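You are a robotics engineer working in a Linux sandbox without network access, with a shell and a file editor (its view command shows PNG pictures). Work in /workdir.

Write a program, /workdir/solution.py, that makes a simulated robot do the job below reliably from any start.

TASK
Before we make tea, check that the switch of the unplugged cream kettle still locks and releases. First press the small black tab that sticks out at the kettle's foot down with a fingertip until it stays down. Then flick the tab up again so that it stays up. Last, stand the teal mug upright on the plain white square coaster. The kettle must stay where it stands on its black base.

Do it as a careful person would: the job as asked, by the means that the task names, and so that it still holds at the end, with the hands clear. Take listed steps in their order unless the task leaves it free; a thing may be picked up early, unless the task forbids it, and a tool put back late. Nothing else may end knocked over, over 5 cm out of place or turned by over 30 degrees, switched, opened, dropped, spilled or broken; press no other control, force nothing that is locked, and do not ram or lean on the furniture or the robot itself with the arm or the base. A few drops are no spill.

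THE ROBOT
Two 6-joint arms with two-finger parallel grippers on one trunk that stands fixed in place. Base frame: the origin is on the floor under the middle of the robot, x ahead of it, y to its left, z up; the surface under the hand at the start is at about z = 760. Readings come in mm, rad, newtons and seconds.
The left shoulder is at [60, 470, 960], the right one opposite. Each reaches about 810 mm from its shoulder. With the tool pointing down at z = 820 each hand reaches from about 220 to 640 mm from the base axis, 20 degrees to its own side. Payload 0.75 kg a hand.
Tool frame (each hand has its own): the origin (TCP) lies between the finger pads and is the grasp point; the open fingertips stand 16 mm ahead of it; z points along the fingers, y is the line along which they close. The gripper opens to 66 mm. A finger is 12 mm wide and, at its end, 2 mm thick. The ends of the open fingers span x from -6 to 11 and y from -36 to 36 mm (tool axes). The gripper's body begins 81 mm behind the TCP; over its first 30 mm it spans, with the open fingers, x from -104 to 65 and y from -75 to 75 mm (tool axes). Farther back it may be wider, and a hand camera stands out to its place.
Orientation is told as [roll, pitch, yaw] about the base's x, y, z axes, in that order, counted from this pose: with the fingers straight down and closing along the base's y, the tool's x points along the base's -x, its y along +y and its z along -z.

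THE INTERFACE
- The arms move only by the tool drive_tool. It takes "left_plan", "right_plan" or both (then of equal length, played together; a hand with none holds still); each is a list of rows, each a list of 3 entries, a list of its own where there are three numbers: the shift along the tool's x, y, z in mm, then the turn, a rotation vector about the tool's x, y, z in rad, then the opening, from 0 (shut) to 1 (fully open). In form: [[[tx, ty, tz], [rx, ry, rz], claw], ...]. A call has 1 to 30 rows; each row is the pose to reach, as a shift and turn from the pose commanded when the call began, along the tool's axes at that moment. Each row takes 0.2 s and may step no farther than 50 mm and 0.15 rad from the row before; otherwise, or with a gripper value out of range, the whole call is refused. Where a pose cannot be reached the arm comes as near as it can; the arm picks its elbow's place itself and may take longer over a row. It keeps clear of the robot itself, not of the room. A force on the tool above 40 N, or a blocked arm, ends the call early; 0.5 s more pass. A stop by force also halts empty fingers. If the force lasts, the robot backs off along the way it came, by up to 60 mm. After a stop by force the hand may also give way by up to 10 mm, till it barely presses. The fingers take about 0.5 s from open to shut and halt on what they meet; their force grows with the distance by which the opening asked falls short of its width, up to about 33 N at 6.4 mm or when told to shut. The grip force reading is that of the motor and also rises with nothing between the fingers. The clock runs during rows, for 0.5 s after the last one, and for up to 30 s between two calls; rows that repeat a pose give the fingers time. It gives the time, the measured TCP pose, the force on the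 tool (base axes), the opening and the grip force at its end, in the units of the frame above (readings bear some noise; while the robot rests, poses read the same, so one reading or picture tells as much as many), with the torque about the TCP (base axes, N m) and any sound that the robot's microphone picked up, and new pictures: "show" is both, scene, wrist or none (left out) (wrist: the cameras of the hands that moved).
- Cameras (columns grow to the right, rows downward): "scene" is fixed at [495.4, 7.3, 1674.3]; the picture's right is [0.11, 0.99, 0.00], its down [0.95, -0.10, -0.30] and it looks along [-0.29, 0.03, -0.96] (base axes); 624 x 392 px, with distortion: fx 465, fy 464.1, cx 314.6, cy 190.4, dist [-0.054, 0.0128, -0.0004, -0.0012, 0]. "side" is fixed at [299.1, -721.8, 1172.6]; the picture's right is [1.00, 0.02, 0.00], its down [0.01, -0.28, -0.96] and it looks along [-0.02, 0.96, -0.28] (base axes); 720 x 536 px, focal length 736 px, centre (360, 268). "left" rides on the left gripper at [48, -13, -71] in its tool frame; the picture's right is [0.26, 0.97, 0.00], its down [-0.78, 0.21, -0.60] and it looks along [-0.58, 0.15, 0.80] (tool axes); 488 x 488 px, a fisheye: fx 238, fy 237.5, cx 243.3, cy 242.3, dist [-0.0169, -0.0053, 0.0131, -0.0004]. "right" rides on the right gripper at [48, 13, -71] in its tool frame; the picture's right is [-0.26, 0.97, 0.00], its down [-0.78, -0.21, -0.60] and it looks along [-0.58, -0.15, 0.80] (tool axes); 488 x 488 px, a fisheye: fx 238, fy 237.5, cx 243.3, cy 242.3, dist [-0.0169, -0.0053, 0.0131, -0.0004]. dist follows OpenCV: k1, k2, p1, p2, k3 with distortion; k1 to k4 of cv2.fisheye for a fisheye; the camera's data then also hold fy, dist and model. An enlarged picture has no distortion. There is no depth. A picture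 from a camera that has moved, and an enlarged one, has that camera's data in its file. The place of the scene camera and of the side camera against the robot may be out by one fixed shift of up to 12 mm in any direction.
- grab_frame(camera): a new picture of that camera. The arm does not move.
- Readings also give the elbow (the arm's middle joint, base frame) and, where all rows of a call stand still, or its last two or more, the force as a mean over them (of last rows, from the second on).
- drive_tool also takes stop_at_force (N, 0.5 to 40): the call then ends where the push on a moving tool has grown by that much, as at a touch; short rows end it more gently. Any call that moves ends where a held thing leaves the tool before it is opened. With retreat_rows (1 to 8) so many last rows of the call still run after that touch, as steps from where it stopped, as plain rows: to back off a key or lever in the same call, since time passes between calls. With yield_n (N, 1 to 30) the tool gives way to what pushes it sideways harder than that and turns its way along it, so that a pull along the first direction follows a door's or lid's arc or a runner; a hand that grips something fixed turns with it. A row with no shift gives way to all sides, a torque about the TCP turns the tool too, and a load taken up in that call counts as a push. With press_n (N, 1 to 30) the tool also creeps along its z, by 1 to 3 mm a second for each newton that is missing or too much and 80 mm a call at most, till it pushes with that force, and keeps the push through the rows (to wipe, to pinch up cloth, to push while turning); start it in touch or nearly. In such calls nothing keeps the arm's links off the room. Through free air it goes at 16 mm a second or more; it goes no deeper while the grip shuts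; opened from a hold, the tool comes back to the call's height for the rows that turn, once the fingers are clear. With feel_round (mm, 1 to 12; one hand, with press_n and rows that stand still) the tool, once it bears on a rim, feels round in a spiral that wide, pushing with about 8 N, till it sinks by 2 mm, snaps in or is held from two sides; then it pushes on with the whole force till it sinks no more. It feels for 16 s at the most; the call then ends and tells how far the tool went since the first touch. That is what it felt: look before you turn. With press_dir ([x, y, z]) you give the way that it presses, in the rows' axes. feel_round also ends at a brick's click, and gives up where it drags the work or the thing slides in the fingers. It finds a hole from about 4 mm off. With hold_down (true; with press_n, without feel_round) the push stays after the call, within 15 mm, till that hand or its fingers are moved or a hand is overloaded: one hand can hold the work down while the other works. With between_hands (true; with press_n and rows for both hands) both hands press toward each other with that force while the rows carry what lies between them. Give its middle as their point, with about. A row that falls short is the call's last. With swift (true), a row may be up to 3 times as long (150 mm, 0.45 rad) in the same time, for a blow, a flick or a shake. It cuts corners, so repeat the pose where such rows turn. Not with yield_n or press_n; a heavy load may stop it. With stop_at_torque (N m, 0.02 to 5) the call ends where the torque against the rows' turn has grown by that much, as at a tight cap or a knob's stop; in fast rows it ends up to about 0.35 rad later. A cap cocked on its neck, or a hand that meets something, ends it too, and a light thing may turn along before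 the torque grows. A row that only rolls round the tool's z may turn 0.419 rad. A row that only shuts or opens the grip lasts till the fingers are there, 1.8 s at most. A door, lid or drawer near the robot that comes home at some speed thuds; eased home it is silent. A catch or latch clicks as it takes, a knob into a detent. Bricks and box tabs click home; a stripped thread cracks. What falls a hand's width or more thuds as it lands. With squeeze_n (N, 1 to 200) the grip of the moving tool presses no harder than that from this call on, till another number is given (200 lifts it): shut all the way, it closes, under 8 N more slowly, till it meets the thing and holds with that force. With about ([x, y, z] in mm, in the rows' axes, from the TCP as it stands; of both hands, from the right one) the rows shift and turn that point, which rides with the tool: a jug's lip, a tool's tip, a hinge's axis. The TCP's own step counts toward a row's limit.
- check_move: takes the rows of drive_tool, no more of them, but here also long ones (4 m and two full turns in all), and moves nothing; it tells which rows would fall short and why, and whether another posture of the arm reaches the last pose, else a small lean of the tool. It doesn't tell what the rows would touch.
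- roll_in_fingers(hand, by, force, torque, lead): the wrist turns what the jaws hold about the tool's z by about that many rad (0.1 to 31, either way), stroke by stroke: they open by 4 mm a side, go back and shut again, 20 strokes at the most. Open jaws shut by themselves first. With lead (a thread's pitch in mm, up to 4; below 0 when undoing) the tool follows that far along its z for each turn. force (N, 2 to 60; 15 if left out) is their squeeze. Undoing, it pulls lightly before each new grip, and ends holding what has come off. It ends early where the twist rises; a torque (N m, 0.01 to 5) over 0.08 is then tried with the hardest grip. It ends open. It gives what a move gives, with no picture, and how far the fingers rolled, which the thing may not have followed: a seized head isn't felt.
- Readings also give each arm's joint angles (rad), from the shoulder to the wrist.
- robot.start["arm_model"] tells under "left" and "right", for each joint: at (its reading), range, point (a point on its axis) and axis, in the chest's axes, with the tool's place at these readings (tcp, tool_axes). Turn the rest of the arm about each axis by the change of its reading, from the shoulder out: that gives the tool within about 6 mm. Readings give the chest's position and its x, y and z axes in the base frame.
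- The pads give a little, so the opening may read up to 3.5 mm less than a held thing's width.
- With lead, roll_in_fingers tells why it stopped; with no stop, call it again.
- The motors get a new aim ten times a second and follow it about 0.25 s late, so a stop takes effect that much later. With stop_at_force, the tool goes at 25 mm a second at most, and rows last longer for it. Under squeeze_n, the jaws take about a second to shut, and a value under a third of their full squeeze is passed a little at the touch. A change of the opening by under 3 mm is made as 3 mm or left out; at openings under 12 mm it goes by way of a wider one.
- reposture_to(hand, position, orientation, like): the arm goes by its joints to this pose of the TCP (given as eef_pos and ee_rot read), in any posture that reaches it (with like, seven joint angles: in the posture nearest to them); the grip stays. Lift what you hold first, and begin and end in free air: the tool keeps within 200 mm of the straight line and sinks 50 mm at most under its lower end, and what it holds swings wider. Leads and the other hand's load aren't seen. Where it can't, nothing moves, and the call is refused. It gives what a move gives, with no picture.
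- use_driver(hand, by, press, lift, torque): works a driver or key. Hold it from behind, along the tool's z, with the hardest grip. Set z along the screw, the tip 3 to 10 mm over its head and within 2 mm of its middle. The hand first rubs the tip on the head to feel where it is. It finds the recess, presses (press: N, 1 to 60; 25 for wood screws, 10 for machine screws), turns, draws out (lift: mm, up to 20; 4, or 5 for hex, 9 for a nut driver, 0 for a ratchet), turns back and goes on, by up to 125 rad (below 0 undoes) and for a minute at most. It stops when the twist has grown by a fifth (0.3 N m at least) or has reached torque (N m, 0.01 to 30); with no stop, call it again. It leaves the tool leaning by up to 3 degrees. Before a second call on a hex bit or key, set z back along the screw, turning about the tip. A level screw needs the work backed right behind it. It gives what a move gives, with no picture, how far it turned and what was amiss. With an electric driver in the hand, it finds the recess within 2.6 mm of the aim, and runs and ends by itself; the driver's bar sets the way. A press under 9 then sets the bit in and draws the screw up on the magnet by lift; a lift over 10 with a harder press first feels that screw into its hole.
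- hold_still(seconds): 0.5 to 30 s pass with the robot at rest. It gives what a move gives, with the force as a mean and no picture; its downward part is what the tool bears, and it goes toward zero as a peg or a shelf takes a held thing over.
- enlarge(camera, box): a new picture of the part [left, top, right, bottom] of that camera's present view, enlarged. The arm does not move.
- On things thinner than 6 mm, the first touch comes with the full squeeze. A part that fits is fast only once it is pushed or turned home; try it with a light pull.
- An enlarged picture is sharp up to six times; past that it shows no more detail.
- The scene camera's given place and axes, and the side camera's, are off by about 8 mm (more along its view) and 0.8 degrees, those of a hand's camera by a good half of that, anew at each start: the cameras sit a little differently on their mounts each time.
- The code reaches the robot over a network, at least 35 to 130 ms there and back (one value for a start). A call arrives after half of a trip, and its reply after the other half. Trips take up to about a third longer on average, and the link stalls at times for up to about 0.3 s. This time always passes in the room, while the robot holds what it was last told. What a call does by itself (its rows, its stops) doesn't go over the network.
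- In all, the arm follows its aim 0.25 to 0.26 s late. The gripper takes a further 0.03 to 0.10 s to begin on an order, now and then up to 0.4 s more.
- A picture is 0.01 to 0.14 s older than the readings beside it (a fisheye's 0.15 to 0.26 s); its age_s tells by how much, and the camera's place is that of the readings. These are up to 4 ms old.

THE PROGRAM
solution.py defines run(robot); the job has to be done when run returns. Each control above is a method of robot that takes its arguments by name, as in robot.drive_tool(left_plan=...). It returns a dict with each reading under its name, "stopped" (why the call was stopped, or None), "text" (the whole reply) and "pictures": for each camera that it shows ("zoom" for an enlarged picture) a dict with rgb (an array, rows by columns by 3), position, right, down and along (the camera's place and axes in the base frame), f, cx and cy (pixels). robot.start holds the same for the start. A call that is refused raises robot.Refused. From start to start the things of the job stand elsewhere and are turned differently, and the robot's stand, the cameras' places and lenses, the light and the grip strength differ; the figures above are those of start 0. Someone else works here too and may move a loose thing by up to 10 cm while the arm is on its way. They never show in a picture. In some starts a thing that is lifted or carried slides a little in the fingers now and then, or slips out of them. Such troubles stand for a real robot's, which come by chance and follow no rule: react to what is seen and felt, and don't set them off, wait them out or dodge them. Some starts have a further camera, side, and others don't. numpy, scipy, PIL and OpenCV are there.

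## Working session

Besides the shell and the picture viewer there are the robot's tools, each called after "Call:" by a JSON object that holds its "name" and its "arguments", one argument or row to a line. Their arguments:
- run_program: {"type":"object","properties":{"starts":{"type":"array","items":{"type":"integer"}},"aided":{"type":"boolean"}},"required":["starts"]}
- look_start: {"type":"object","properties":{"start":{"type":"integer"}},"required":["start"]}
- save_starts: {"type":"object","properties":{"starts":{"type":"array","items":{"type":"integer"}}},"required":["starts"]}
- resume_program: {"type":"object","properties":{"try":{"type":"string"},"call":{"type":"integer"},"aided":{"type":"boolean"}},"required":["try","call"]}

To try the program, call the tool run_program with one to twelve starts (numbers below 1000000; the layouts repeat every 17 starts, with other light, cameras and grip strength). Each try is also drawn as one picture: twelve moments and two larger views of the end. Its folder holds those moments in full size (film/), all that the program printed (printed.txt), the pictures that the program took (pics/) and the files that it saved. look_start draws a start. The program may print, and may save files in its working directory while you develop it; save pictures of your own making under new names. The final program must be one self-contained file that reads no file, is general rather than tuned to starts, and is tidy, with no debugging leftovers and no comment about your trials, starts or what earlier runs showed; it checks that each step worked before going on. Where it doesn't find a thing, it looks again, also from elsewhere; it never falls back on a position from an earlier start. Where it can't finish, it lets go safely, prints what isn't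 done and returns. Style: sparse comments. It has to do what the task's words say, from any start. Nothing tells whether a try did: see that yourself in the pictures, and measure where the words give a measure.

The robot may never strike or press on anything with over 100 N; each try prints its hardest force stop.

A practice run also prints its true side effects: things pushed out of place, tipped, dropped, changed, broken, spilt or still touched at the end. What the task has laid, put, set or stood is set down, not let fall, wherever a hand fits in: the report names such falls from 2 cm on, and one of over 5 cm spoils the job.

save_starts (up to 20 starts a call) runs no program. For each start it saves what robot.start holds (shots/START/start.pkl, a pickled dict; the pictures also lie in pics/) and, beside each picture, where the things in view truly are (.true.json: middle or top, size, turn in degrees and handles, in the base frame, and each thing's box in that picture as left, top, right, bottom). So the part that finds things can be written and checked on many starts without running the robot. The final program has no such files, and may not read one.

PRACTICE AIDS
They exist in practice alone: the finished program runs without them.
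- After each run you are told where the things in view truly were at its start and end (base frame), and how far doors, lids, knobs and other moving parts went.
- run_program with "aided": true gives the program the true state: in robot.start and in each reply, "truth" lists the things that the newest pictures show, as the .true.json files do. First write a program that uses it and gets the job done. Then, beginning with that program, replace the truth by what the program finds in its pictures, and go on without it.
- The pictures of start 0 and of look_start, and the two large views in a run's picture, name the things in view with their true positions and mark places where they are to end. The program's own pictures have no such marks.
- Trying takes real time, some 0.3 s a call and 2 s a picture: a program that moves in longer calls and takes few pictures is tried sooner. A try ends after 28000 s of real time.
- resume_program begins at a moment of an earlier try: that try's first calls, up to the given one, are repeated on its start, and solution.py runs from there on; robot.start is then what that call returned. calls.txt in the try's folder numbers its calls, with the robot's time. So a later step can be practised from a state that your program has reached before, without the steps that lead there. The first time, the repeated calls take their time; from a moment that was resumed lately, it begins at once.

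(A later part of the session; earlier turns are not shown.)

```bash
cd /workdir && sed -n 1,420p solution.py
```

```text
"""Work the kettle's switch down and up with a fingertip, then stand the mug on the coaster.

The fixed cameras give rough places. The hands' readings are several degrees off, so all
close work is steered by fitting outlines of the things to the hand's own picture.
"""
import copy
import itertools

import cv2
import numpy as np
from scipy.spatial.transform import Rotation

rad = np.radians
X, Y, Z = np.eye(3)
ORIGIN = np.zeros(3)
TABLE = 760.0


class Trouble(Exception):
    pass


def unit(v):
    return v / (np.linalg.norm(v, axis=-1, keepdims=True) + 1e-12)


def turn(rotvec):
    return cv2.Rodrigues(np.asarray(rotvec, float))[0]


def rotvec(R):
    return Rotation.from_matrix(R).as_rotvec()


def heading(angle):
    angle = np.asarray(angle, float)
    return np.stack([np.cos(angle), np.sin(angle), 0 * angle], -1)


def wrap(angle):
    return (angle + np.pi) % (2 * np.pi) - np.pi


def flat(v):
    return np.hypot(v[..., 0], v[..., 1])


# ---------------------------------------------------------------- pictures and outline fitting

# Kinds of edge: which of the planes (warm, blue, teal, brown) may rise across them.
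GREY, WHITE, TEAL, BROWN, PALE = range(5)
RISES = np.array([[1, 0, 0, 1], [0, 1, 0, 0], [0, 0, 1, 0], [0, 0, 0, 1], [0, 1, 0, 1]], np.float32)
WIDE = 14, 10, 7, 5, 4, 3, 2


class View:
    """A picture, its lens and a camera pose that can be corrected."""

    def __init__(self, pic):
        self.p = np.array(pic["position"], float)
        u, _, v = np.linalg.svd(np.array([pic["right"], pic["down"], pic["along"]], float).T)
        self.R = u @ v
        self.f = np.array([pic["f"], pic.get("fy", pic["f"])])
        self.c = np.array([pic["cx"], pic["cy"]])
        self.model = pic.get("model")
        self.k = np.array(pic.get("dist", np.zeros(5)), float)
        self.rgb = cv2.GaussianBlur(np.asarray(pic["rgb"])[..., :3].astype(np.float32), (0, 0), 0.7)
        r, g, b = np.moveaxis(self.rgb, -1, 0)
        teal = (g + b - 2 * r) / (r + g + b + 60)
        self.planes = np.dstack([np.sqrt(np.clip(2 * r - b, 0, 300) + 10) / 12, np.sqrt(b + 10) / 9, teal, -teal])
        self.clear = np.ones(r.shape, np.uint8)
        if self.model == "fisheye":
            lit = cv2.morphologyEx(np.uint8(self.rgb.max(2) > 12), cv2.MORPH_CLOSE, np.ones((5, 5)))
            self.clear[:] = 0
            cv2.fillConvexPoly(self.clear, cv2.convexHull(cv2.findNonZero(lit)), 1)
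            self.clear = cv2.erode(self.clear, np.ones((13, 13)))

    def moved(self, spin, shift, about):
        other = copy.copy(self)
        R = turn(spin)
        other.p, other.R = about + R @ (self.p - about) + shift, R @ self.R
        return other

    def project(self, points):
        q = (points - self.p) @ self.R
        k = self.k
        if self.model == "fisheye":
            r = flat(q) + 1e-9
            t = np.minimum(np.arctan2(r, q[..., 2]), 1.5)
            s = t * t
            xy = q[..., :2] * (t * (1 + s * (k[0] + s * (k[1] + s * (k[2] + s * k[3])))) / r)[..., None]
        else:
            xy = np.clip(q[..., :2] / np.maximum(q[..., 2:], 1e-3), -3, 3)
            x, y = xy[..., 0], xy[..., 1]
            s = x * x + y * y
            g = 1 + s * (k[0] + s * (k[1] + s * k[4]))
            xy = np.stack([x * g + 2 * k[2] * x * y + k[3] * (s + 2 * x * x),
                           y * g + 2 * k[3] * x * y + k[2] * (s + 2 * y * y)], -1)
        return xy * self.f + self.c

    def sees(self, uv):
        return sample(self.clear, uv, cv2.INTER_NEAREST) > 0

    def hide(self, points, margin=4):
        hull = cv2.convexHull(np.int32(self.project(points)))
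        cv2.fillConvexPoly(self.clear, hull, 0)
        cv2.polylines(self.clear, [hull], True, 0, 2 * margin)


def sample(image, uv, how=cv2.INTER_LINEAR):
    at = np.float32(uv).reshape(-1, 2)
    count = len(at)
    at = np.vstack([at, np.zeros((-count % 512 or 512, 2), np.float32)]).reshape(-1, 512, 2)
    got = cv2.remap(image, at, None, how, borderMode=cv2.BORDER_CONSTANT)
    return got.reshape((-1,) + image.shape[2:])[:count].reshape(uv.shape[:-1] + image.shape[2:])


class Outline:
    """Edge points, each with a tangent and the side toward which its kind of edge rises."""

    def __init__(self):
        self.parts = []

    def add(self, name, kind, points, tangent, high, used=True):
        n = len(points)
        self.parts.append((points, np.broadcast_to(tangent, (n, 3)), np.broadcast_to(high, (n, 3)),
                           np.broadcast_to(used, n), np.full(n, kind), np.full(n, name)))

    def line(self, name, kind, a, b, high, count, used=True):
        s = (np.arange(count)[:, None] + 0.5) / count
        self.add(name, kind, a + s * (b - a), unit(b - a), high, used)

    def done(self):
        self.points, self.tangent, self.high, self.used, self.kind, self.name = (
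            np.concatenate(column) for column in zip(*self.parts))
        return self

    def in_picture(self, view):
        uv = view.project(self.points)
        along = unit(view.project(self.points + 0.1 * self.tangent) - uv)
        normal = along[:, ::-1] * [1, -1]
        side = np.sum(normal * (view.project(self.points + 0.1 * self.high) - uv), 1)
        return uv, normal * np.where(side < 0, -1, 1)[:, None]


def find_edges(view, uv, normal, kind, reach):
    """Offset and strength of the best rising edge along each normal."""
    steps = np.arange(-reach - 1.5, reach + 1.6, 0.5)
    at = uv[:, None] + steps[:, None] * normal[:, None]
    rows = np.arange(len(uv))
    profile = sample(view.planes, at) * RISES[kind][:, None]
    clear = view.sees(at)
    rise = (profile[:, 4:] - profile[:, :-4]).max(2) * (clear[:, 4:] & clear[:, :-4])
    steps = steps[3:-3]
    peak = (rise[:, 1:-1] >= rise[:, :-2]) & (rise[:, 1:-1] >= rise[:, 2:])
    best = np.argmax(peak * rise[:, 1:-1] * np.exp(-0.5 * (steps / reach) ** 2), 1)
    a, b, c = (rise[rows, best + i] for i in range(3))
    offset = steps[best] + np.clip(0.25 * (c - a) / np.maximum(2 * b - a - c, 1e-6), -0.25, 0.25)
    return offset, b * peak[rows, best]


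class Fit:
    """Pulls an outline onto a picture's edges; model(x, full) gives the view and the outline."""

    def __init__(self, model, x, sigma, reaches, prior=None):
        x, sigma = np.array(x, float), np.array(sigma, float)
        prior = x.copy() if prior is None else np.array(prior, float)
        free = np.flatnonzero(sigma)
        for reach in reaches:
            view, outline = model(x, True)
            uv, normal = outline.in_picture(view)
            used = outline.used & view.sees(uv)
            offset, rise = find_edges(view, uv, normal, outline.kind, reach)
            trust = used * np.clip((rise - 0.03) / 0.08, 0, 1)
            J = np.empty((len(uv), len(free)))
            for column, i in enumerate(free):
                near = x.copy()
                near[i] += 1e-3 * sigma[i]
                v, o = model(near, False)
                J[:, column] = 1e3 * np.sum((v.project(o.points) - uv) * normal, 1)
            step = np.zeros(len(free))
            pull = (prior - x)[free] / sigma[free]
            for spread in np.maximum(0.6, reach * np.array([0.6, 0.4, 0.25, 0.25])):
                w = trust / (1 + ((offset - J @ step) / spread) ** 2) ** 2 / max(1.0, spread ** 2)
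                H = J.T @ (J * w[:, None]) + np.eye(len(free))
                step = np.linalg.solve(H, J.T @ (w * offset) + pull)
            x[free] += step * sigma[free]
        self.x, self.name, self.used = x, outline.name, used
        self.hit = trust * (np.abs(offset - J @ step) < 1.2)
        self.view, self.outline = model(x, True)

    def count(self, *names):
        return int(np.sum(self.used & np.isin(self.name, names or self.name)))

    def support(self, *names):
        """The share of the named parts' visible points that lie on an edge."""
        return self.hit[np.isin(self.name, names or self.name)].sum() / max(self.count(*names), 6)


def best_fit(model, starts, sigma, reaches=WIDE, prior=0.0):
    """The best of several fits that begin at these offsets from the prior."""
    prior = np.zeros(len(sigma)) + prior
    return max((Fit(model, prior + start, sigma, reaches, prior) for start in starts), key=lambda fit: fit.hit.sum())


# ---------------------------------------------------------------- arms

UPPER_ARM, FOREARM, HAND = 305.85, 300.0, 199.8
JOINT_LOW = np.array([-3.0, -3.1, 0.3, -3.0, 0.25, -3.0])
JOINT_HIGH = np.array([3.0, -0.19, 2.85, 3.0, 2.16, 3.0])
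LEAST_STEP = np.array([0.8, 0.8, 1.8, 4.0, 3.0, 8.0]) * 1e-3
TOOL_DOWN = np.diag([-1.0, 1.0, -1.0])
FLANGE = np.array([[0, 0, 1.0], [0, 1, 0], [-1, 0, 0]])
FULL_OPENING, HELD_WIDTH = 66.0, 1.5


def tool_frame(toward, tilt, roll=0.0):
    """Fingers leaning from straight down toward a heading, then rolled about their own line."""
    return turn(toward * Z) @ turn(-tilt * Y) @ TOOL_DOWN @ turn(roll * Z)


def slack(joints):
    return min(np.min(joints - JOINT_LOW), np.min(JOINT_HIGH - joints))


def trailing(q, ways):
    """How far (rad) the joints trail their commands after moving these ways."""
    lag = ways * np.array([2.4, 0, 6.0, 2.0, 3.5, 2.5])
    lag[1] = (ways[1] - 1) * (2.3 + 0.035 * (UPPER_ARM * np.cos(q[1]) + FOREARM * np.cos(q[1] + q[2])))
    return lag / 1000


def finger_outline(width):
    outline = Outline()
    for side in (-1, 1):
        front, back = (np.array([x, side * (width / 2 - 0.85), 15]) for x in (8.6, -0.4))
        outline.line("tip", BROWN, front - X, back + X, 0.3 * Z - side * Y, 8)
        way = np.array([-0.38, side * 0.1, -1])
        outline.line("inner", BROWN, back + 1.5 * way, back + 30 * way, -side * Y, 16)
        corner, way = front + side * 3.2 * Y, np.array([0.21, side * 0.39, -1])
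        outline.line("outer", BROWN, corner + 1.5 * way, corner + 24 * way, X + 0.5 * Z + 0.3 * side * Y, 16)
    return outline.done()


def finger_hull(side, width):
    slices = ((15, (-0.5, 8.6), (-1, 2.4)), (-15, (-12, 15), (-1, 14)), (-50, (-27, 26), (-1, 30)))
    return np.array([[x, side * (width / 2 + y), z] for z, xs, ys in slices for x in xs for y in ys])


class Arm:
    """One arm. Poses given to it and taken from it are true ones: readings plus the error last seen."""

    def __init__(self, robot, hand):
        self.robot, self.hand = robot, hand
        self.side = 1 if hand == "left" else -1
        self.shoulder = np.array(robot.start["arm_model"][hand]["point"][1]) + robot.start["chest position"]
        self.spin, self.shift = np.eye(3), np.zeros(3)
        self.read(robot.start)
        self.aim, self.ways = self.q.copy(), np.zeros(6)
        self.opening = FULL_OPENING
        first = View(robot.start["pictures"][hand])
        self.lens = self.given_lens = self.read_R.T @ (first.p - self.read_p), self.read_R.T @ first.R

    def read(self, reply):
        self.reply = reply
        self.read_p = np.array(reply[self.hand + "_eef_pos"], float)
        self.read_R = Rotation.from_euler("xyz", reply[self.hand + "_ee_rot"]).as_matrix() @ TOOL_DOWN
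        self.width = reply[self.hand + "_gripper_width"]
        self.q = self.joints(self.read_p, self.read_R)

    @property
    def p(self):
        return self.read_p + self.shift

    @property
    def R(self):
        return self.spin @ self.read_R

    def joints(self, p, R):
        d = p - HAND * R[:, 2] - self.shoulder
        span = min(np.linalg.norm(d), UPPER_ARM + FOREARM - 1e-3)
        waist = np.arctan2(d[1], d[0])
        lift = -np.arctan2(d[2], flat(d)) - np.arccos(
            (UPPER_ARM ** 2 + span ** 2 - FOREARM ** 2) / (2 * UPPER_ARM * span))
        elbow = np.arccos((span ** 2 - UPPER_ARM ** 2 - FOREARM ** 2) / (2 * UPPER_ARM * FOREARM))
        M = (turn(waist * Z) @ turn((lift + elbow) * Y)).T @ R @ FLANGE.T
        return np.array([waist, lift, elbow, np.arctan2(M[1, 0], -M[2, 0]),
                         np.arccos(np.clip(M[0, 0], -1, 1)), np.arctan2(M[0, 1], M[0, 2])])

    def pose_at(self, q):
        upper = turn(q[0] * Z) @ turn(q[1] * Y)
        fore = upper @ turn(q[2] * Y)
        R = fore @ turn(q[3] * X) @ turn(q[4] * Y) @ turn(q[5] * X) @ FLANGE
        return self.shoulder + UPPER_ARM * upper[:, 0] + FOREARM * fore[:, 0] + HAND * R[:, 2], R

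    def placed(self, p, R):
        """A stand-in for this arm at another pose, to plan with."""
        other = copy.copy(self)
        other.read_p, other.read_R = p - self.shift, self.spin.T @ R
        other.q = self.joints(other.read_p, other.read_R)
        return other

    def route(self, points, R, speed):
        corners = [self.read_p] + [p - self.shift for p in points]
        R = self.spin.T @ R
        marks = np.cumsum([0] + [np.linalg.norm(b - a) + 1e-6 for a, b in zip(corners, corners[1:])])
        change, twist = self.joints(corners[-1], R) - self.q, rotvec(self.read_R.T @ R)
        count = int(np.ceil(max(marks[-1] / (0.2 * speed), np.abs(change).max() / 0.1)))
        for share in np.union1d(np.arange(1, count + 1) / count, marks[1:-1] / marks[-1]):
            p = np.array([np.interp(share * marks[-1], marks, axis) for axis in np.transpose(corners)])
            if np.linalg.norm(twist) > 0.3 or abs(change[5]) > 2:
                yield self.joints(p, self.pose_at(self.q + share * change)[1])
            else:
                yield self.joints(p, self.read_R @ turn(share * twist))

    def allows(self, q):
        return np.all(q > np.minimum(JOINT_LOW, self.q) - 0.04) and np.all(q < np.maximum(JOINT_HIGH, self.q) + 0.04)

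    def go(self, *points, R=None, speed=150.0):
        """Moves the TCP along straight lines through the points, ending in the orientation R."""
        aims, q, ways = [], self.q, self.ways
        bias = self.aim - q - trailing(q, ways)
        for there in self.route(points, self.R if R is None else R, speed):
            if not self.allows(there):
                raise Trouble(f"the {self.hand} arm does not reach {np.round(points[-1])}")
            moving = np.abs(there - q) > LEAST_STEP
            ways, q = np.where(moving, np.sign(there - q), ways), np.where(moving, there, q)
            aims.append(q + bias + trailing(q, ways))
        self.ways = ways
        if not self.play(aims):
            raise Trouble(f"the {self.hand} arm was stopped: {self.reply['stopped'] or 'out of reach'}")

    def play(self, aims):
        """Sends these joint aims as rows; tells whether they ran to their end."""
        path = [self.aim]
        for aim in aims:
            (p0, R0), (p1, R1), last = self.pose_at(path[-1]), self.pose_at(aim), path[-1]
            count = 1 + int(max(np.linalg.norm(p1 - p0) / 45, np.linalg.norm(rotvec(R0.T @ R1)) / 0.13))
            path += [last + (aim - last) * (i + 1) / count for i in range(count)]
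        path = path[1:] + path[-1:]
        for first in range(0, len(path), 30):
            p0, R0 = self.pose_at(self.aim)
            poses = [self.pose_at(aim) for aim in path[first:first + 30]]
            rows = [[(R0.T @ (p - p0)).tolist(), rotvec(R0.T @ R).tolist(), self.opening / FULL_OPENING]
                    for p, R in poses]
            self.read(self.robot.drive_tool(**{self.hand + "_plan": rows}))
            self.aim = path[first:first + 30][-1]
            if self.reply["stopped"] or "out of reach" in self.reply["text"]:
                self.aim, self.ways = self.q.copy(), np.zeros(6)
                return False
        return True

    def rise(self, z, speed=150.0):
        """Goes up to this height, drawn in toward the shoulder as far as the reach demands."""
        if self.p[2] < z:
            above, inward = self.p * [1, 1, 0] + z * Z, unit((self.shoulder - self.p) * [1, 1, 0])
            places = [above + pull * inward for pull in range(0, 151, 15)]
            self.go(next((p for p in places if self.allows(self.placed(p, self.R).q)), above), speed=speed)

    def settle(self, p, R, within):
        for _ in range(4):
            if np.linalg.norm(p - self.p) < within and np.linalg.norm(rotvec(self.R.T @ R)) < 0.025:
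                break
            self.go(p, R=R)

    def grip(self, opening):
        self.opening = opening
        for _ in range(3):
            if self.play([self.aim] * 3):
                break

    def holds(self):
        self.grip(0)
        return self.width > HELD_WIDTH

    def look(self):
        view = View(self.robot.grab_frame(camera=self.hand)["pictures"][self.hand])
        view.p, view.R = self.p + self.R @ self.lens[0], self.R @ self.lens[1]
        for side in (-1, 1):
            view.hide(self.p + finger_hull(side, self.width) @ self.R.T)
        return view

    def correct(self, spin, shift):
        self.spin, self.shift = turn(spin) @ self.spin, self.shift + shift

    def calibrate(self, views):
        """Finds where the camera sits from the fingers' outline in pictures with differing backgrounds."""
        view = copy.copy(views[0])
        view.p, view.R = self.given_lens
        view.planes = np.max([v.planes for v in views], 0)
        view.clear = np.ones_like(view.clear)
        outline = finger_outline(self.width)
        starts = [[0, 0, 0, *shift] for shift in itertools.product((0, -6, 6), repeat=3)]
        fit = best_fit(lambda x, full: (view.moved(x[:3], x[3:], view.p), outline), starts, [0.008] * 3 + [5] * 3)
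        if fit.support() > 0.55:
            self.lens = fit.view.p, fit.view.R
        return fit.support()


# ---------------------------------------------------------------- the kettle

BASE_RADIUS, BASE_TOP, FOOT_RADIUS, FOOT, TAPER = 89.5, TABLE + 22.2, 79.3, TABLE + 32.7, 0.103
KETTLE_TOP = TABLE + 245
PIVOT_RADIUS, PIVOT = 72.5, TABLE + 38
PADDLE_MIDDLE, PADDLE_HALF = np.array([39.4, 0, -0.6]), np.array([14.05, 12.7, 2.95])
TAB_DOWN = rad(14)
GAUGE_TURN, HANDLE_TURN = rad(-41.4), rad(60)


def ring(centre, radius, z, count):
    angles = np.arange(count) * 2 * np.pi / count
    return centre * [1, 1, 0] + z * Z + radius * heading(angles), heading(angles), heading(angles + np.pi / 2)


def flanks(centre, radius, z, taper, eye):
    """The outward directions at which a round, upright body's outline lies."""
    d = eye - centre
    half = np.arccos(np.clip((radius - taper * (eye[2] - z)) / flat(d), -1, 1))
    return heading(np.arctan2(d[1], d[0]) + np.array([-half, half]))
```

```bash
cd /workdir && sed -n 420,850p solution.py
```

```text
class Kettle:
    """centre: the body's axis at z = 0; yaw: the tab's heading; tilt: how far the tab is down."""

    def __init__(self, centre, yaw, tilt=0.0, base_offset=ORIGIN):
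        self.centre, self.yaw, self.tilt, self.base_offset = centre * [1, 1, 0], yaw, tilt, base_offset

    @staticmethod
    def radius(z):
        return FOOT_RADIUS - TAPER * (z - FOOT)

    def wall(self, way, z):
        return self.centre + self.radius(z) * way + z * Z

    def on_tab(self, point, tilt):
        """A point given as (outward, across, up) from the tab's pivot."""
        pivot = self.centre + PIVOT_RADIUS * heading(self.yaw) + PIVOT * Z
        return pivot + turn(self.yaw * Z) @ turn(tilt * Y) @ point

    def clearance(self, points):
        local = (points - self.centre) @ turn((self.yaw + HANDLE_TURN) * Z)
        z = local[:, 2]
        body = flat(local) - self.radius(z)
        handle = np.hypot(np.maximum(np.abs(local[:, 0] - 70) - 72, 0), local[:, 1]) - 14
        spout = np.maximum(flat(local + [65, 0, 0]) - 32, TABLE + 160 - z)
        return np.maximum(np.minimum(np.minimum(body, handle), spout), z - KETTLE_TOP).min()

    def tab_clearance(self, points):
        d = points - self.on_tab(PADDLE_MIDDLE, 0)
        return np.maximum(flat(d) - 19, d[:, 2] - 4).min()

    def outline(self, eye, full):
        """The edges that face the eye; with full, less those that are hidden or lost against the kettle."""
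        outline, base = Outline(), self.centre + self.base_offset
        points, out, along = ring(base, BASE_RADIUS, TABLE + 1.3, 72)
        outline.add("base", GREY, points, along, out - 0.5 * Z, np.sum((eye - points) * out, 1) > 0)
        points, out, along = ring(base, BASE_RADIUS, BASE_TOP, 72)
        outline.add("base", GREY, points, along, out, np.sum((eye - points) * out, 1) < 0)
        points, out, along = ring(self.centre, FOOT_RADIUS, FOOT, 72)
        facing = np.sum(unit(eye - points) * (out + 0.08 * Z), 1) > 0.1
        outline.add("foot", WHITE, points, along, Z - 0.1 * out, facing)
        for out in flanks(self.centre, FOOT_RADIUS, FOOT, TAPER, eye):
            outline.line("body", WHITE, self.wall(out, FOOT + 5), self.wall(out, FOOT + 138), -out, 16)

        out, across = heading(self.yaw + GAUGE_TURN), 12.3 * heading(self.yaw + GAUGE_TURN + np.pi / 2)
        low, high = self.wall(out, FOOT + 17.8), self.wall(out, FOOT + 127.8)
        facing = unit(eye - low) @ out > 0.3
        for side, end in ((-1, low), (1, high)):
            outline.line("gauge", WHITE, low + side * across, high + side * across, side * across, 14, facing)
            outline.line("gauge", WHITE, end - 0.8 * across, end + 0.8 * across, side * Z, 5, facing)

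        axes, middle, rounding = turn(self.yaw * Z) @ turn(self.tilt * Y), self.on_tab(PADDLE_MIDDLE, self.tilt), 2.45
        core = PADDLE_HALF - rounding
        for i, j in ((0, 1), (1, 0)):
            for sides in itertools.product((-1, 1), repeat=2):
                sign = sides[0] * np.eye(3)[j] + sides[1] * Z
                sight = axes.T @ (eye - middle) - sign * core
                out = unit(np.cross(np.eye(3)[i], sight))
                out *= np.sign(out @ sign)
                at, half = middle + axes @ (sign * core + rounding * out), core[i] * axes[:, i]
                on_contour = (sight * sign)[j] * (sight * sign)[2] < 0
                outline.line("tab", GREY, at - half, at + half, axes @ out, 10, on_contour)
        outline.done()

        if full:
            depths = np.r_[-np.arange(3, 200, 4.0), np.arange(3, 120, 3.0)]
            probes = outline.points[:, None] + depths[:, None] * unit(outline.points - eye)[:, None]
            z, is_tab = probes[..., 2], outline.name == "tab"
            solid = (z > TABLE) & ((z < BASE_TOP) & (flat(probes - base) < BASE_RADIUS - 0.5) | (z < TABLE + 215) & (
                flat(probes - self.centre) < np.minimum(self.radius(z), FOOT_RADIUS) - 0.8))
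            paddle = np.all(np.abs((probes - middle) @ axes) < PADDLE_HALF + 1.5, -1) & ~is_tab[:, None]
            outline.used &= ~(solid | paddle)[:, depths < 0].any(1) & ~(is_tab & solid[:, depths > 0].any(1))
        return outline


def grid(*spans, count=4):
    return np.array(list(itertools.product(*(np.linspace(a, b, count) for a, b in spans))))


HAND_POINTS = np.vstack([
    [[x, y, z] for x, z in ((-92, -82), (-104, -104), (-67, -126), (-55, -104), (-73, -93)) for y in (-22, 0, 22)],
    grid((-28, 28), (-75, 75), (-92, -72)), grid((38, 65), (-23, 23), (-88, -64), count=3),
    grid((-30, 30), (-30, 30), (-220, -100)), finger_hull(-1, FULL_OPENING), finger_hull(1, FULL_OPENING)])
# The lower fingertip, with the hand rolled so that its jaws open up and down.
FINGERTIP = np.array([4.0, FULL_OPENING / 2, 15.0])
TOUCH, ABOVE_TAB = np.array([44.0, 0, 0]), np.array([56.0, 0, 50])


def margin(arm, kettle, joints, gap):
    """Room left to the joints' limits and to the kettle in these postures; 1 is ample."""
    joints = list(joints)
    points = np.vstack([p + arm.shift + HAND_POINTS @ (arm.spin @ R).T for p, R in map(arm.pose_at, joints)])
    return min(slack(joints) / 0.15, kettle.clearance(points) / gap)


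def switch_stance(arms, kettle):
    """The arm and the hand's orientation that reach the tab from its side with the most room."""
    top, low = kettle.on_tab(TOUCH, 0) + 15 * Z, kettle.on_tab(TOUCH, TAB_DOWN) - 20 * Z
    doubts = [tip + 18 * way for tip in (kettle.on_tab(ABOVE_TAB, 0), low) for way in (X, -X, Y, -Y)]
    choices = []
    for arm, slant, tilt, roll in itertools.product(arms, range(100, 146, 5), (50, 55), (-90, -80, -70)):
        toward = kettle.yaw + rad(slant)
        R = tool_frame(toward, rad(tilt), rad(roll))
        joints = [arm.placed(tip - R @ FINGERTIP, R).q for tip in (top, low, low - 25 * heading(toward), *doubts)]
        room = min(margin(arm, kettle, joints[:3], 20), (slack(joints) + 0.05) / 0.15)
        choices.append((min(room, 1.0) + 0.1 * room + 0.01 * tilt - 0.003 * roll + 0.1 * arm.side, arm, R))
    return max(choices, key=lambda choice: choice[0])[1:]


def viewpoints(arm, kettle, R):
    """Poses on the way to the tab that are safe before the hand's error is known, the best first."""
    hover, choices = kettle.on_tab(ABOVE_TAB, 0) - R @ FINGERTIP, []
    for swing, back, up in itertools.product((0, -15, -30, -45), (30, 70), (140, 170, 200)):
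        S = turn(rad(swing) * Z)
        p = hover + 30 * heading(kettle.yaw) - back * unit(R[:, 2] * [1, 1, 0]) + (up - 50) * Z
        p = kettle.centre + S @ (p - kettle.centre)
        room = min(margin(arm, kettle, arm.route(overhead(arm.p, p), S @ R, 200), 50),
                   margin(arm, kettle, arm.placed(p, S @ R).route([hover], R, 200), 25))
        choices.append((min(room, 1.0) + 0.002 * swing - 0.001 * up, p, S @ R))
    choices.sort(key=lambda choice: -choice[0])
    return [choice[1:] for choice in choices if choice[0] > choices[0][0] - 0.2]


def overhead(start, end):
    """A way between a parked hand and a lower place that keeps its height for most of the distance."""
    high, low = (start, end) if start[2] > end[2] else (end, start)
    return [high + 0.6 * (low - high) * [1, 1, 0], end]


def fit_kettle(view, about, kettle, starts, sigma, reaches, prior=0.0):
    """Unknowns: the camera's spin and shift, the kettle's place and yaw, the tab's tilt, the base's offset."""
    def changed(x):
        return Kettle(kettle.centre + [*x[6:8], 0], kettle.yaw + x[8], kettle.tilt + x[9],
                      kettle.base_offset + [*x[10:], 0])

    def model(x, full):
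        moved = view.moved(x[:3], x[3:6], about)
        return moved, changed(x).outline(moved.p, full)

    fit = best_fit(model, starts, sigma, reaches, prior)
    return fit, changed(fit.x)


# ---------------------------------------------------------------- mug, coaster and the search for things

MUG_RADIUS, MUG_HEIGHT, COASTER_HALF, COASTER_TOP = 39.0, 95.0, 47.5, TABLE + 4
# The handles' centre lines, as (outward, up).
MUG_HANDLE = np.array([(47, 76), (56, 73), (64, 67), (69, 58), (71, 48), (69, 38), (65, 29), (58, 21), (49, 15)])
KETTLE_HANDLE = np.array([(72, 195), (98, 195), (114, 187), (122, 170), (125, 130), (127, 85), (121, 66), (105, 57)])
RIM = "lip", "rim"
CELL = 3.0
PLAN = np.stack(np.meshgrid(np.arange(90, 760, CELL), np.arange(-480, 560, CELL), 0.0, indexing="ij"), -1)[:, :, 0]


class Mug:
    """foot: the middle of its underside; axes: toward the handle, across, up."""

    def __init__(self, foot, axes=np.eye(3)):
        self.foot, self.axes = foot, axes

    @property
    def lean(self):
        return np.arccos(min(self.axes[2, 2], 1.0))

    def moved(self, R, shift, about):
        return Mug(about + R @ (self.foot - about) + shift, R @ self.axes)

    def hull(self):
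        points = np.vstack([ring(ORIGIN, MUG_RADIUS, z, 24)[0] for z in (0, 30, 70, MUG_HEIGHT)])
        return self.foot + points @ self.axes.T

    def handle(self, spread=(0,)):
        points = np.vstack([MUG_HANDLE[:, :1] * heading(rad(angle)) + MUG_HANDLE[:, 1:] * Z for angle in spread])
        return self.foot + points @ self.axes.T

    def clearance(self, points):
        """The distance to the mug with its handle turned any way."""
        d = points - self.foot
        body, handle = np.maximum(flat(d) - MUG_RADIUS, d[:, 2] - MUG_HEIGHT), np.maximum(flat(d) - 77, d[:, 2] - 80)
        return min(body.min(), handle.min())

    def mask(self, view):
        view = copy.copy(view)
        view.clear = view.clear.copy()
        view.hide(self.hull(), 2)
        view.hide(self.handle((-9, 9)), 5)
        return view

    def outline(self, eye):
        outline, eye = Outline(), (eye - self.foot) @ self.axes
        points, out, along = ring(ORIGIN, 37.7, 93.1, 72)
        facing = np.sum(unit((eye - points) * [1, 1, 0]) * out, 1)
        outline.add("lip", PALE, points, along, Z - out, facing > 0.1)
        outline.add("rim", WHITE, ring(ORIGIN, 38.4, 94.6, 72)[0], along, -out, facing < -0.1)
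        outline.add("foot", TEAL, ring(ORIGIN, 36.3, 1.4, 72)[0], along, Z - out, facing > 0.15)
        for out in flanks(ORIGIN, MUG_RADIUS, 0, 0, eye):
            outline.line("wall", TEAL, 37.3 * out + 12 * Z, 39.3 * out + 88 * Z, -out, 16)
        outline.done()
        outline.points = self.foot + outline.points @ self.axes.T
        outline.tangent, outline.high = outline.tangent @ self.axes.T, outline.high @ self.axes.T
        return outline

    def find_handle(self, view):
        """Turns the mug to where its handle shows; a handle that doesn't show stays, if it may be hidden there."""
        body = copy.copy(view)
        body.clear = view.clear.copy()
        body.hide(self.hull(), 1)
        turns = np.arange(0, 360, 4)
        uv = view.project(self.handle(turns)).reshape(len(turns), -1, 2)
        votes = np.sum(body.sees(uv) * np.clip(sample(view.planes, uv)[..., 2] / 0.1, -1, 1), 1)
        votes = sum(np.roll(votes, i) * (4 - abs(i)) for i in range(-3, 4)) / 16 + 0.3 * np.cos(rad(turns))
        self.axes = self.axes @ turn(rad(turns[np.argmax(votes)]) * Z)


class Coaster:
    def __init__(self, middle, yaw):
        self.middle, self.yaw = middle * [1, 1, 0] + COASTER_TOP * Z, yaw

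    def outline(self):
        outline = Outline()
        for quarter in range(4):
            out, along = heading(self.yaw + np.array([quarter, quarter + 1]) * np.pi / 2)
            middle = self.middle + COASTER_HALF * out - Z
            outline.line(f"side{quarter}", WHITE, middle - 44 * along, middle + 44 * along, -out, 20)
        return outline.done()


def colour_maps(view, z):
    """How colourless, white and teal the picture is at each cell of the level z."""
    uv = view.project(PLAN + z * Z)
    seen, rgb, teal = view.sees(uv), sample(view.rgb, uv), sample(view.planes, uv)[..., 2]
    plain = seen * np.clip(1.6 - np.abs(teal + 0.03) / 0.15, 0, 1)
    bright = np.clip(rgb.min(-1) / (np.median(view.rgb[..., 0][view.clear > 0]) + 20) * 2.5 - 1.2, 0, 1)
    return plain, plain * bright, seen * np.clip(teal / 0.05 - 0.8, 0, 1)


def around(cells, inner, outer):
    """The mean of the cells that lie between two distances from each cell."""
    steps = np.arange(-int(outer / CELL), int(outer / CELL) + 1) * CELL
    distance = np.hypot(steps[:, None], steps)
    kernel = np.float32((distance >= inner) & (distance <= outer))
    return cv2.filter2D(np.float32(cells), -1, kernel / kernel.sum(), borderType=cv2.BORDER_CONSTANT)


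def peaks(score, near, count):
    score = score * (flat(PLAN - near[0]) < near[1])
    for _ in range(count):
        if score.max() <= 0.02:
            return
        place = PLAN.reshape(-1, 3)[np.argmax(score)]
        score = score * (flat(PLAN - place) > 20)
        yield place


ANYWHERE = np.array([380.0, 0, 0]), 450


def wide_reaches(view, place):
    pixel = np.linalg.norm(view.p - place - TABLE * Z) / view.f[0]
    return [int(np.clip(mm / pixel, 2, 16)) for mm in (14, 10, 7, 5, 3, 2)]


def lean_sigma(view):
    """How far (rad, then mm in height) a camera's given pose may be off."""
    return [0.04, 0.04, 0, 0, 0, 6] if view.model == "fisheye" else [0.008, 0.008, 0, 0, 0, 6]


def find_mug(view, near=ANYWHERE):
    plain, _, teal = colour_maps(view, TABLE + MUG_HEIGHT)
    score = (around(plain, 0, 35) - 0.7 * around(plain, 42, 50)) * np.clip(around(teal, 36, 85) * 120, 0, 1)
    found = []
    for place in peaks(score, near, 6):
        foot = place + TABLE * Z

        def model(x, full):
            moved = view.moved(x[:3], x[3:6], foot + MUG_HEIGHT * Z)
            return moved, Mug(foot + [x[6], x[7], 0]).outline(moved.p)

        fit = Fit(model, np.zeros(8), lean_sigma(view) + [15, 15], wide_reaches(view, place))
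        mug = Mug(foot + [fit.x[6], fit.x[7], 0])
        mug.find_handle(fit.view)
        found.append((fit.support() * min(fit.count(*RIM) / 45, 1), mug, fit))
    return max(found, key=lambda each: each[0], default=(0, None, None))


def find_coaster(view, near=ANYWHERE):
    white = colour_maps(view, COASTER_TOP)[1]
    found = []
    for place in peaks(around(white, 0, 48) - 0.7 * around(white, 68, 80), near, 4):
        def model(x, full):
            return view.moved(x[:3], x[3:6], place + TABLE * Z), Coaster(place + [x[6], x[7], 0], x[8]).outline()

        fit = max((Fit(model, [0] * 8 + [yaw], lean_sigma(view) + [15, 15, 0.3], wide_reaches(view, place))
                   for yaw in rad([0, 22, 45, 67])), key=lambda fit: fit.hit.sum())
        coaster = Coaster(place + [fit.x[6], fit.x[7], 0], fit.x[8])
        sides = sorted(fit.support(f"side{quarter}") for quarter in range(4))
        spots = grid((-38, 38), (-38, 38), (0, 0), count=6) @ turn(coaster.yaw * Z).T
        face = fit.view.project(coaster.middle + spots)
        shades = sample(view.rgb, face[view.sees(face)]).min(-1) if view.sees(face).any() else np.zeros(1)
        even = np.mean(np.abs(shades - np.median(shades)) < 0.3 * np.median(shades))
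        found.append((np.mean(sides[1:]) * (0.8 + 0.2 * sides[0]) * even, coaster, fit))
    return max(found, key=lambda each: each[0], default=(0, None, None))


def kettle_yaw(view, centre):
    """The heading at which the tab, the gauge and the handle lie best on edges."""
    votes, yaws = [], rad(np.arange(0, 360, 3))
    for yaw in yaws:
        outline = Kettle(centre, yaw).outline(view.p, True)
        used = outline.used & np.isin(outline.name, ("tab", "gauge"))
        line = centre + KETTLE_HANDLE[:, :1] * heading(yaw + HANDLE_TURN) + (TABLE + KETTLE_HANDLE[:, 1:]) * Z
        for (a, b), side in itertools.product(zip(line, line[1:]), (-1, 1)):
            out = side * unit(np.cross(b - a, a - view.p))
            outline.line("handle", GREY, a + 11 * out, b + 11 * out, out, 3)
        used = np.r_[used, outline.done().used[len(used):]]
        uv, normal = outline.in_picture(view)
        rise = find_edges(view, uv, normal, outline.kind, 2)[1]
        votes.append(np.sum((used & view.sees(uv)) * (np.clip(rise / 0.12, 0, 1) - 0.3)))
    return yaws[np.argmax(np.array(votes) + 0.5 * (np.roll(votes, 1) + np.roll(votes, -1)))]


def find_kettle(view, near=ANYWHERE):
    plain, white, _ = colour_maps(view, TABLE + 12)
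    score = (around(plain, 0, 86) - 0.8 * around(plain, 93, 104)) * around(colour_maps(view, TABLE + 212)[0], 0, 58)
    found = []
    for place in peaks(score * np.clip(around(white, 0, 110) * 20, 0, 1), near, 12):
        def model(x, full):
            moved = view.moved(x[:3], x[3:6], place + TABLE * Z)
            outline = Kettle(place + [x[6], x[7], 0], 0).outline(moved.p, full)
            outline.used &= np.isin(outline.name, ("base", "foot", "body"))
            return moved, outline

        starts = [np.r_[np.zeros(6), start] for start in ((0, 0), (10, 0), (-10, 0), (0, 10), (0, -10))]
        fit = best_fit(model, starts, lean_sigma(view) + [15, 15], wide_reaches(view, place))
        found.append((fit.support() * min(fit.count() / 50, 1), place + [fit.x[6], fit.x[7], 0], fit))
        if found[-1][0] > 0.8:
            break
    quality, centre, fit = max(found, key=lambda each: each[0], default=(0, None, None))
    if quality < 0.4:
        return 0, None, None
    kettle = Kettle(centre, kettle_yaw(fit.view, centre))
    sigma = [0.005, 0.005, 0, 0, 0, 3, 5, 5, 0.05, 0, 0, 0]
    fit, kettle = fit_kettle(fit.view, centre + TABLE * Z, kettle, [0], sigma, (3, 2, 2))
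    return fit.support() * min(fit.count() / 50, 1), kettle, fit


# ---------------------------------------------------------------- the switch

class Switch:
    """Works the tab with one fingertip. Places are (outward, across, up) from the tab's pivot."""

    def __init__(self, arm, kettle, R):
        self.arm, self.kettle, self.R = arm, kettle, R
        self.ahead = unit(R[:, 2] * [1, 1, 0]) @ turn(kettle.yaw * Z)

    @property
    def tip(self):
        return (self.arm.p + self.arm.R @ FINGERTIP - self.kettle.on_tab(ORIGIN, 0)) @ turn(self.kettle.yaw * Z)

    @property
    def is_down(self):
        return self.kettle.tilt > 0.75 * TAB_DOWN

    @property
    def is_up(self):
        return self.kettle.tilt < 0.25 * TAB_DOWN

    @property
    def clicked(self):
        return "click" in self.arm.reply["text"]

    def tcp(self, tip):
        return self.kettle.on_tab(tip, 0) - self.R @ FINGERTIP

    def under(self, depth):
        """A place below the pressed tab, this far past its near corner."""
        return np.array([51.3, -PADDLE_HALF[1], -26.5]) + depth * self.ahead - 3 * np.cross(self.ahead, Z)

    def room_needed(self):
        tips = ABOVE_TAB, self.under(10), self.under(-16), self.under(-16) + 40 * Z
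        return np.vstack([self.tcp(tip) + HAND_POINTS @ self.R.T for tip in tips])

    def match(self, view, kettle, spread):
        """Fits the kettle to the picture, first searching this far (rad) around where it should be."""
        prior = 0.0
        if spread:
            starts = [spread * np.r_[view.R[:, :2] @ (right, down), np.zeros(5), 2 * yaw, np.zeros(3)]
                      for right, down, yaw in itertools.product((0, -1, 1), repeat=3)]
            sigma = [0.05] * 3 + [6] * 3 + [12, 12, 0.06, 0, 0, 0]
            prior = fit_kettle(view, self.arm.p, kettle, starts, sigma, WIDE)[0].x
        starts = [np.eye(12)[9] * (tilt - kettle.tilt) for tilt in (0, TAB_DOWN / 2, TAB_DOWN)]
        sigma = [0.015] * 3 + [3] * 3 + [1, 1, 0.01, 0.3, 1, 1]
        fit, kettle = fit_kettle(view, self.arm.p, kettle, starts, sigma, (8, 5, 4, 3, 2), prior)
        if fit.support() < 0.62 or fit.count("tab") > 12 and fit.support("tab") < 0.55:
            return False
        self.arm.correct(fit.x[:3], fit.x[3:6])
        self.kettle = kettle
        return True

    def see(self, first=False):
        view = self.arm.look()
        if any(self.match(view, self.kettle, spread) for spread in ((0.07, 0.14) if first else (0, 0.07))):
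            return
        found = find_kettle(view, (self.kettle.centre, 100))[1]
        if not (found and self.match(view, found, 0.07)):
            raise Trouble("the hand's camera does not make out the kettle")

    def move(self, tip, speed=50.0):
        self.arm.go(self.tcp(tip), R=self.R, speed=speed)
        self.see()

    def reach(self, tip, within):
        for _ in range(5):
            self.move(tip)
            if np.linalg.norm(self.tip - tip) < within:
                return
        if np.linalg.norm(self.tip - tip) > within + 2.5:
            raise Trouble("the fingertip does not settle at the tab")

    def press(self):
        self.reach(TOUCH + 25 * Z, 6)
        self.reach(TOUCH + 13 * Z, 3)
        for _ in range(14):
            self.move(TOUCH + (self.tip[2] - 3.2) * Z)
            if self.clicked or self.is_down or self.tip[2] < -5:
                break
        self.reach(TOUCH + 18 * Z, 5)
        return self.is_down

    def flick(self, depth):
```

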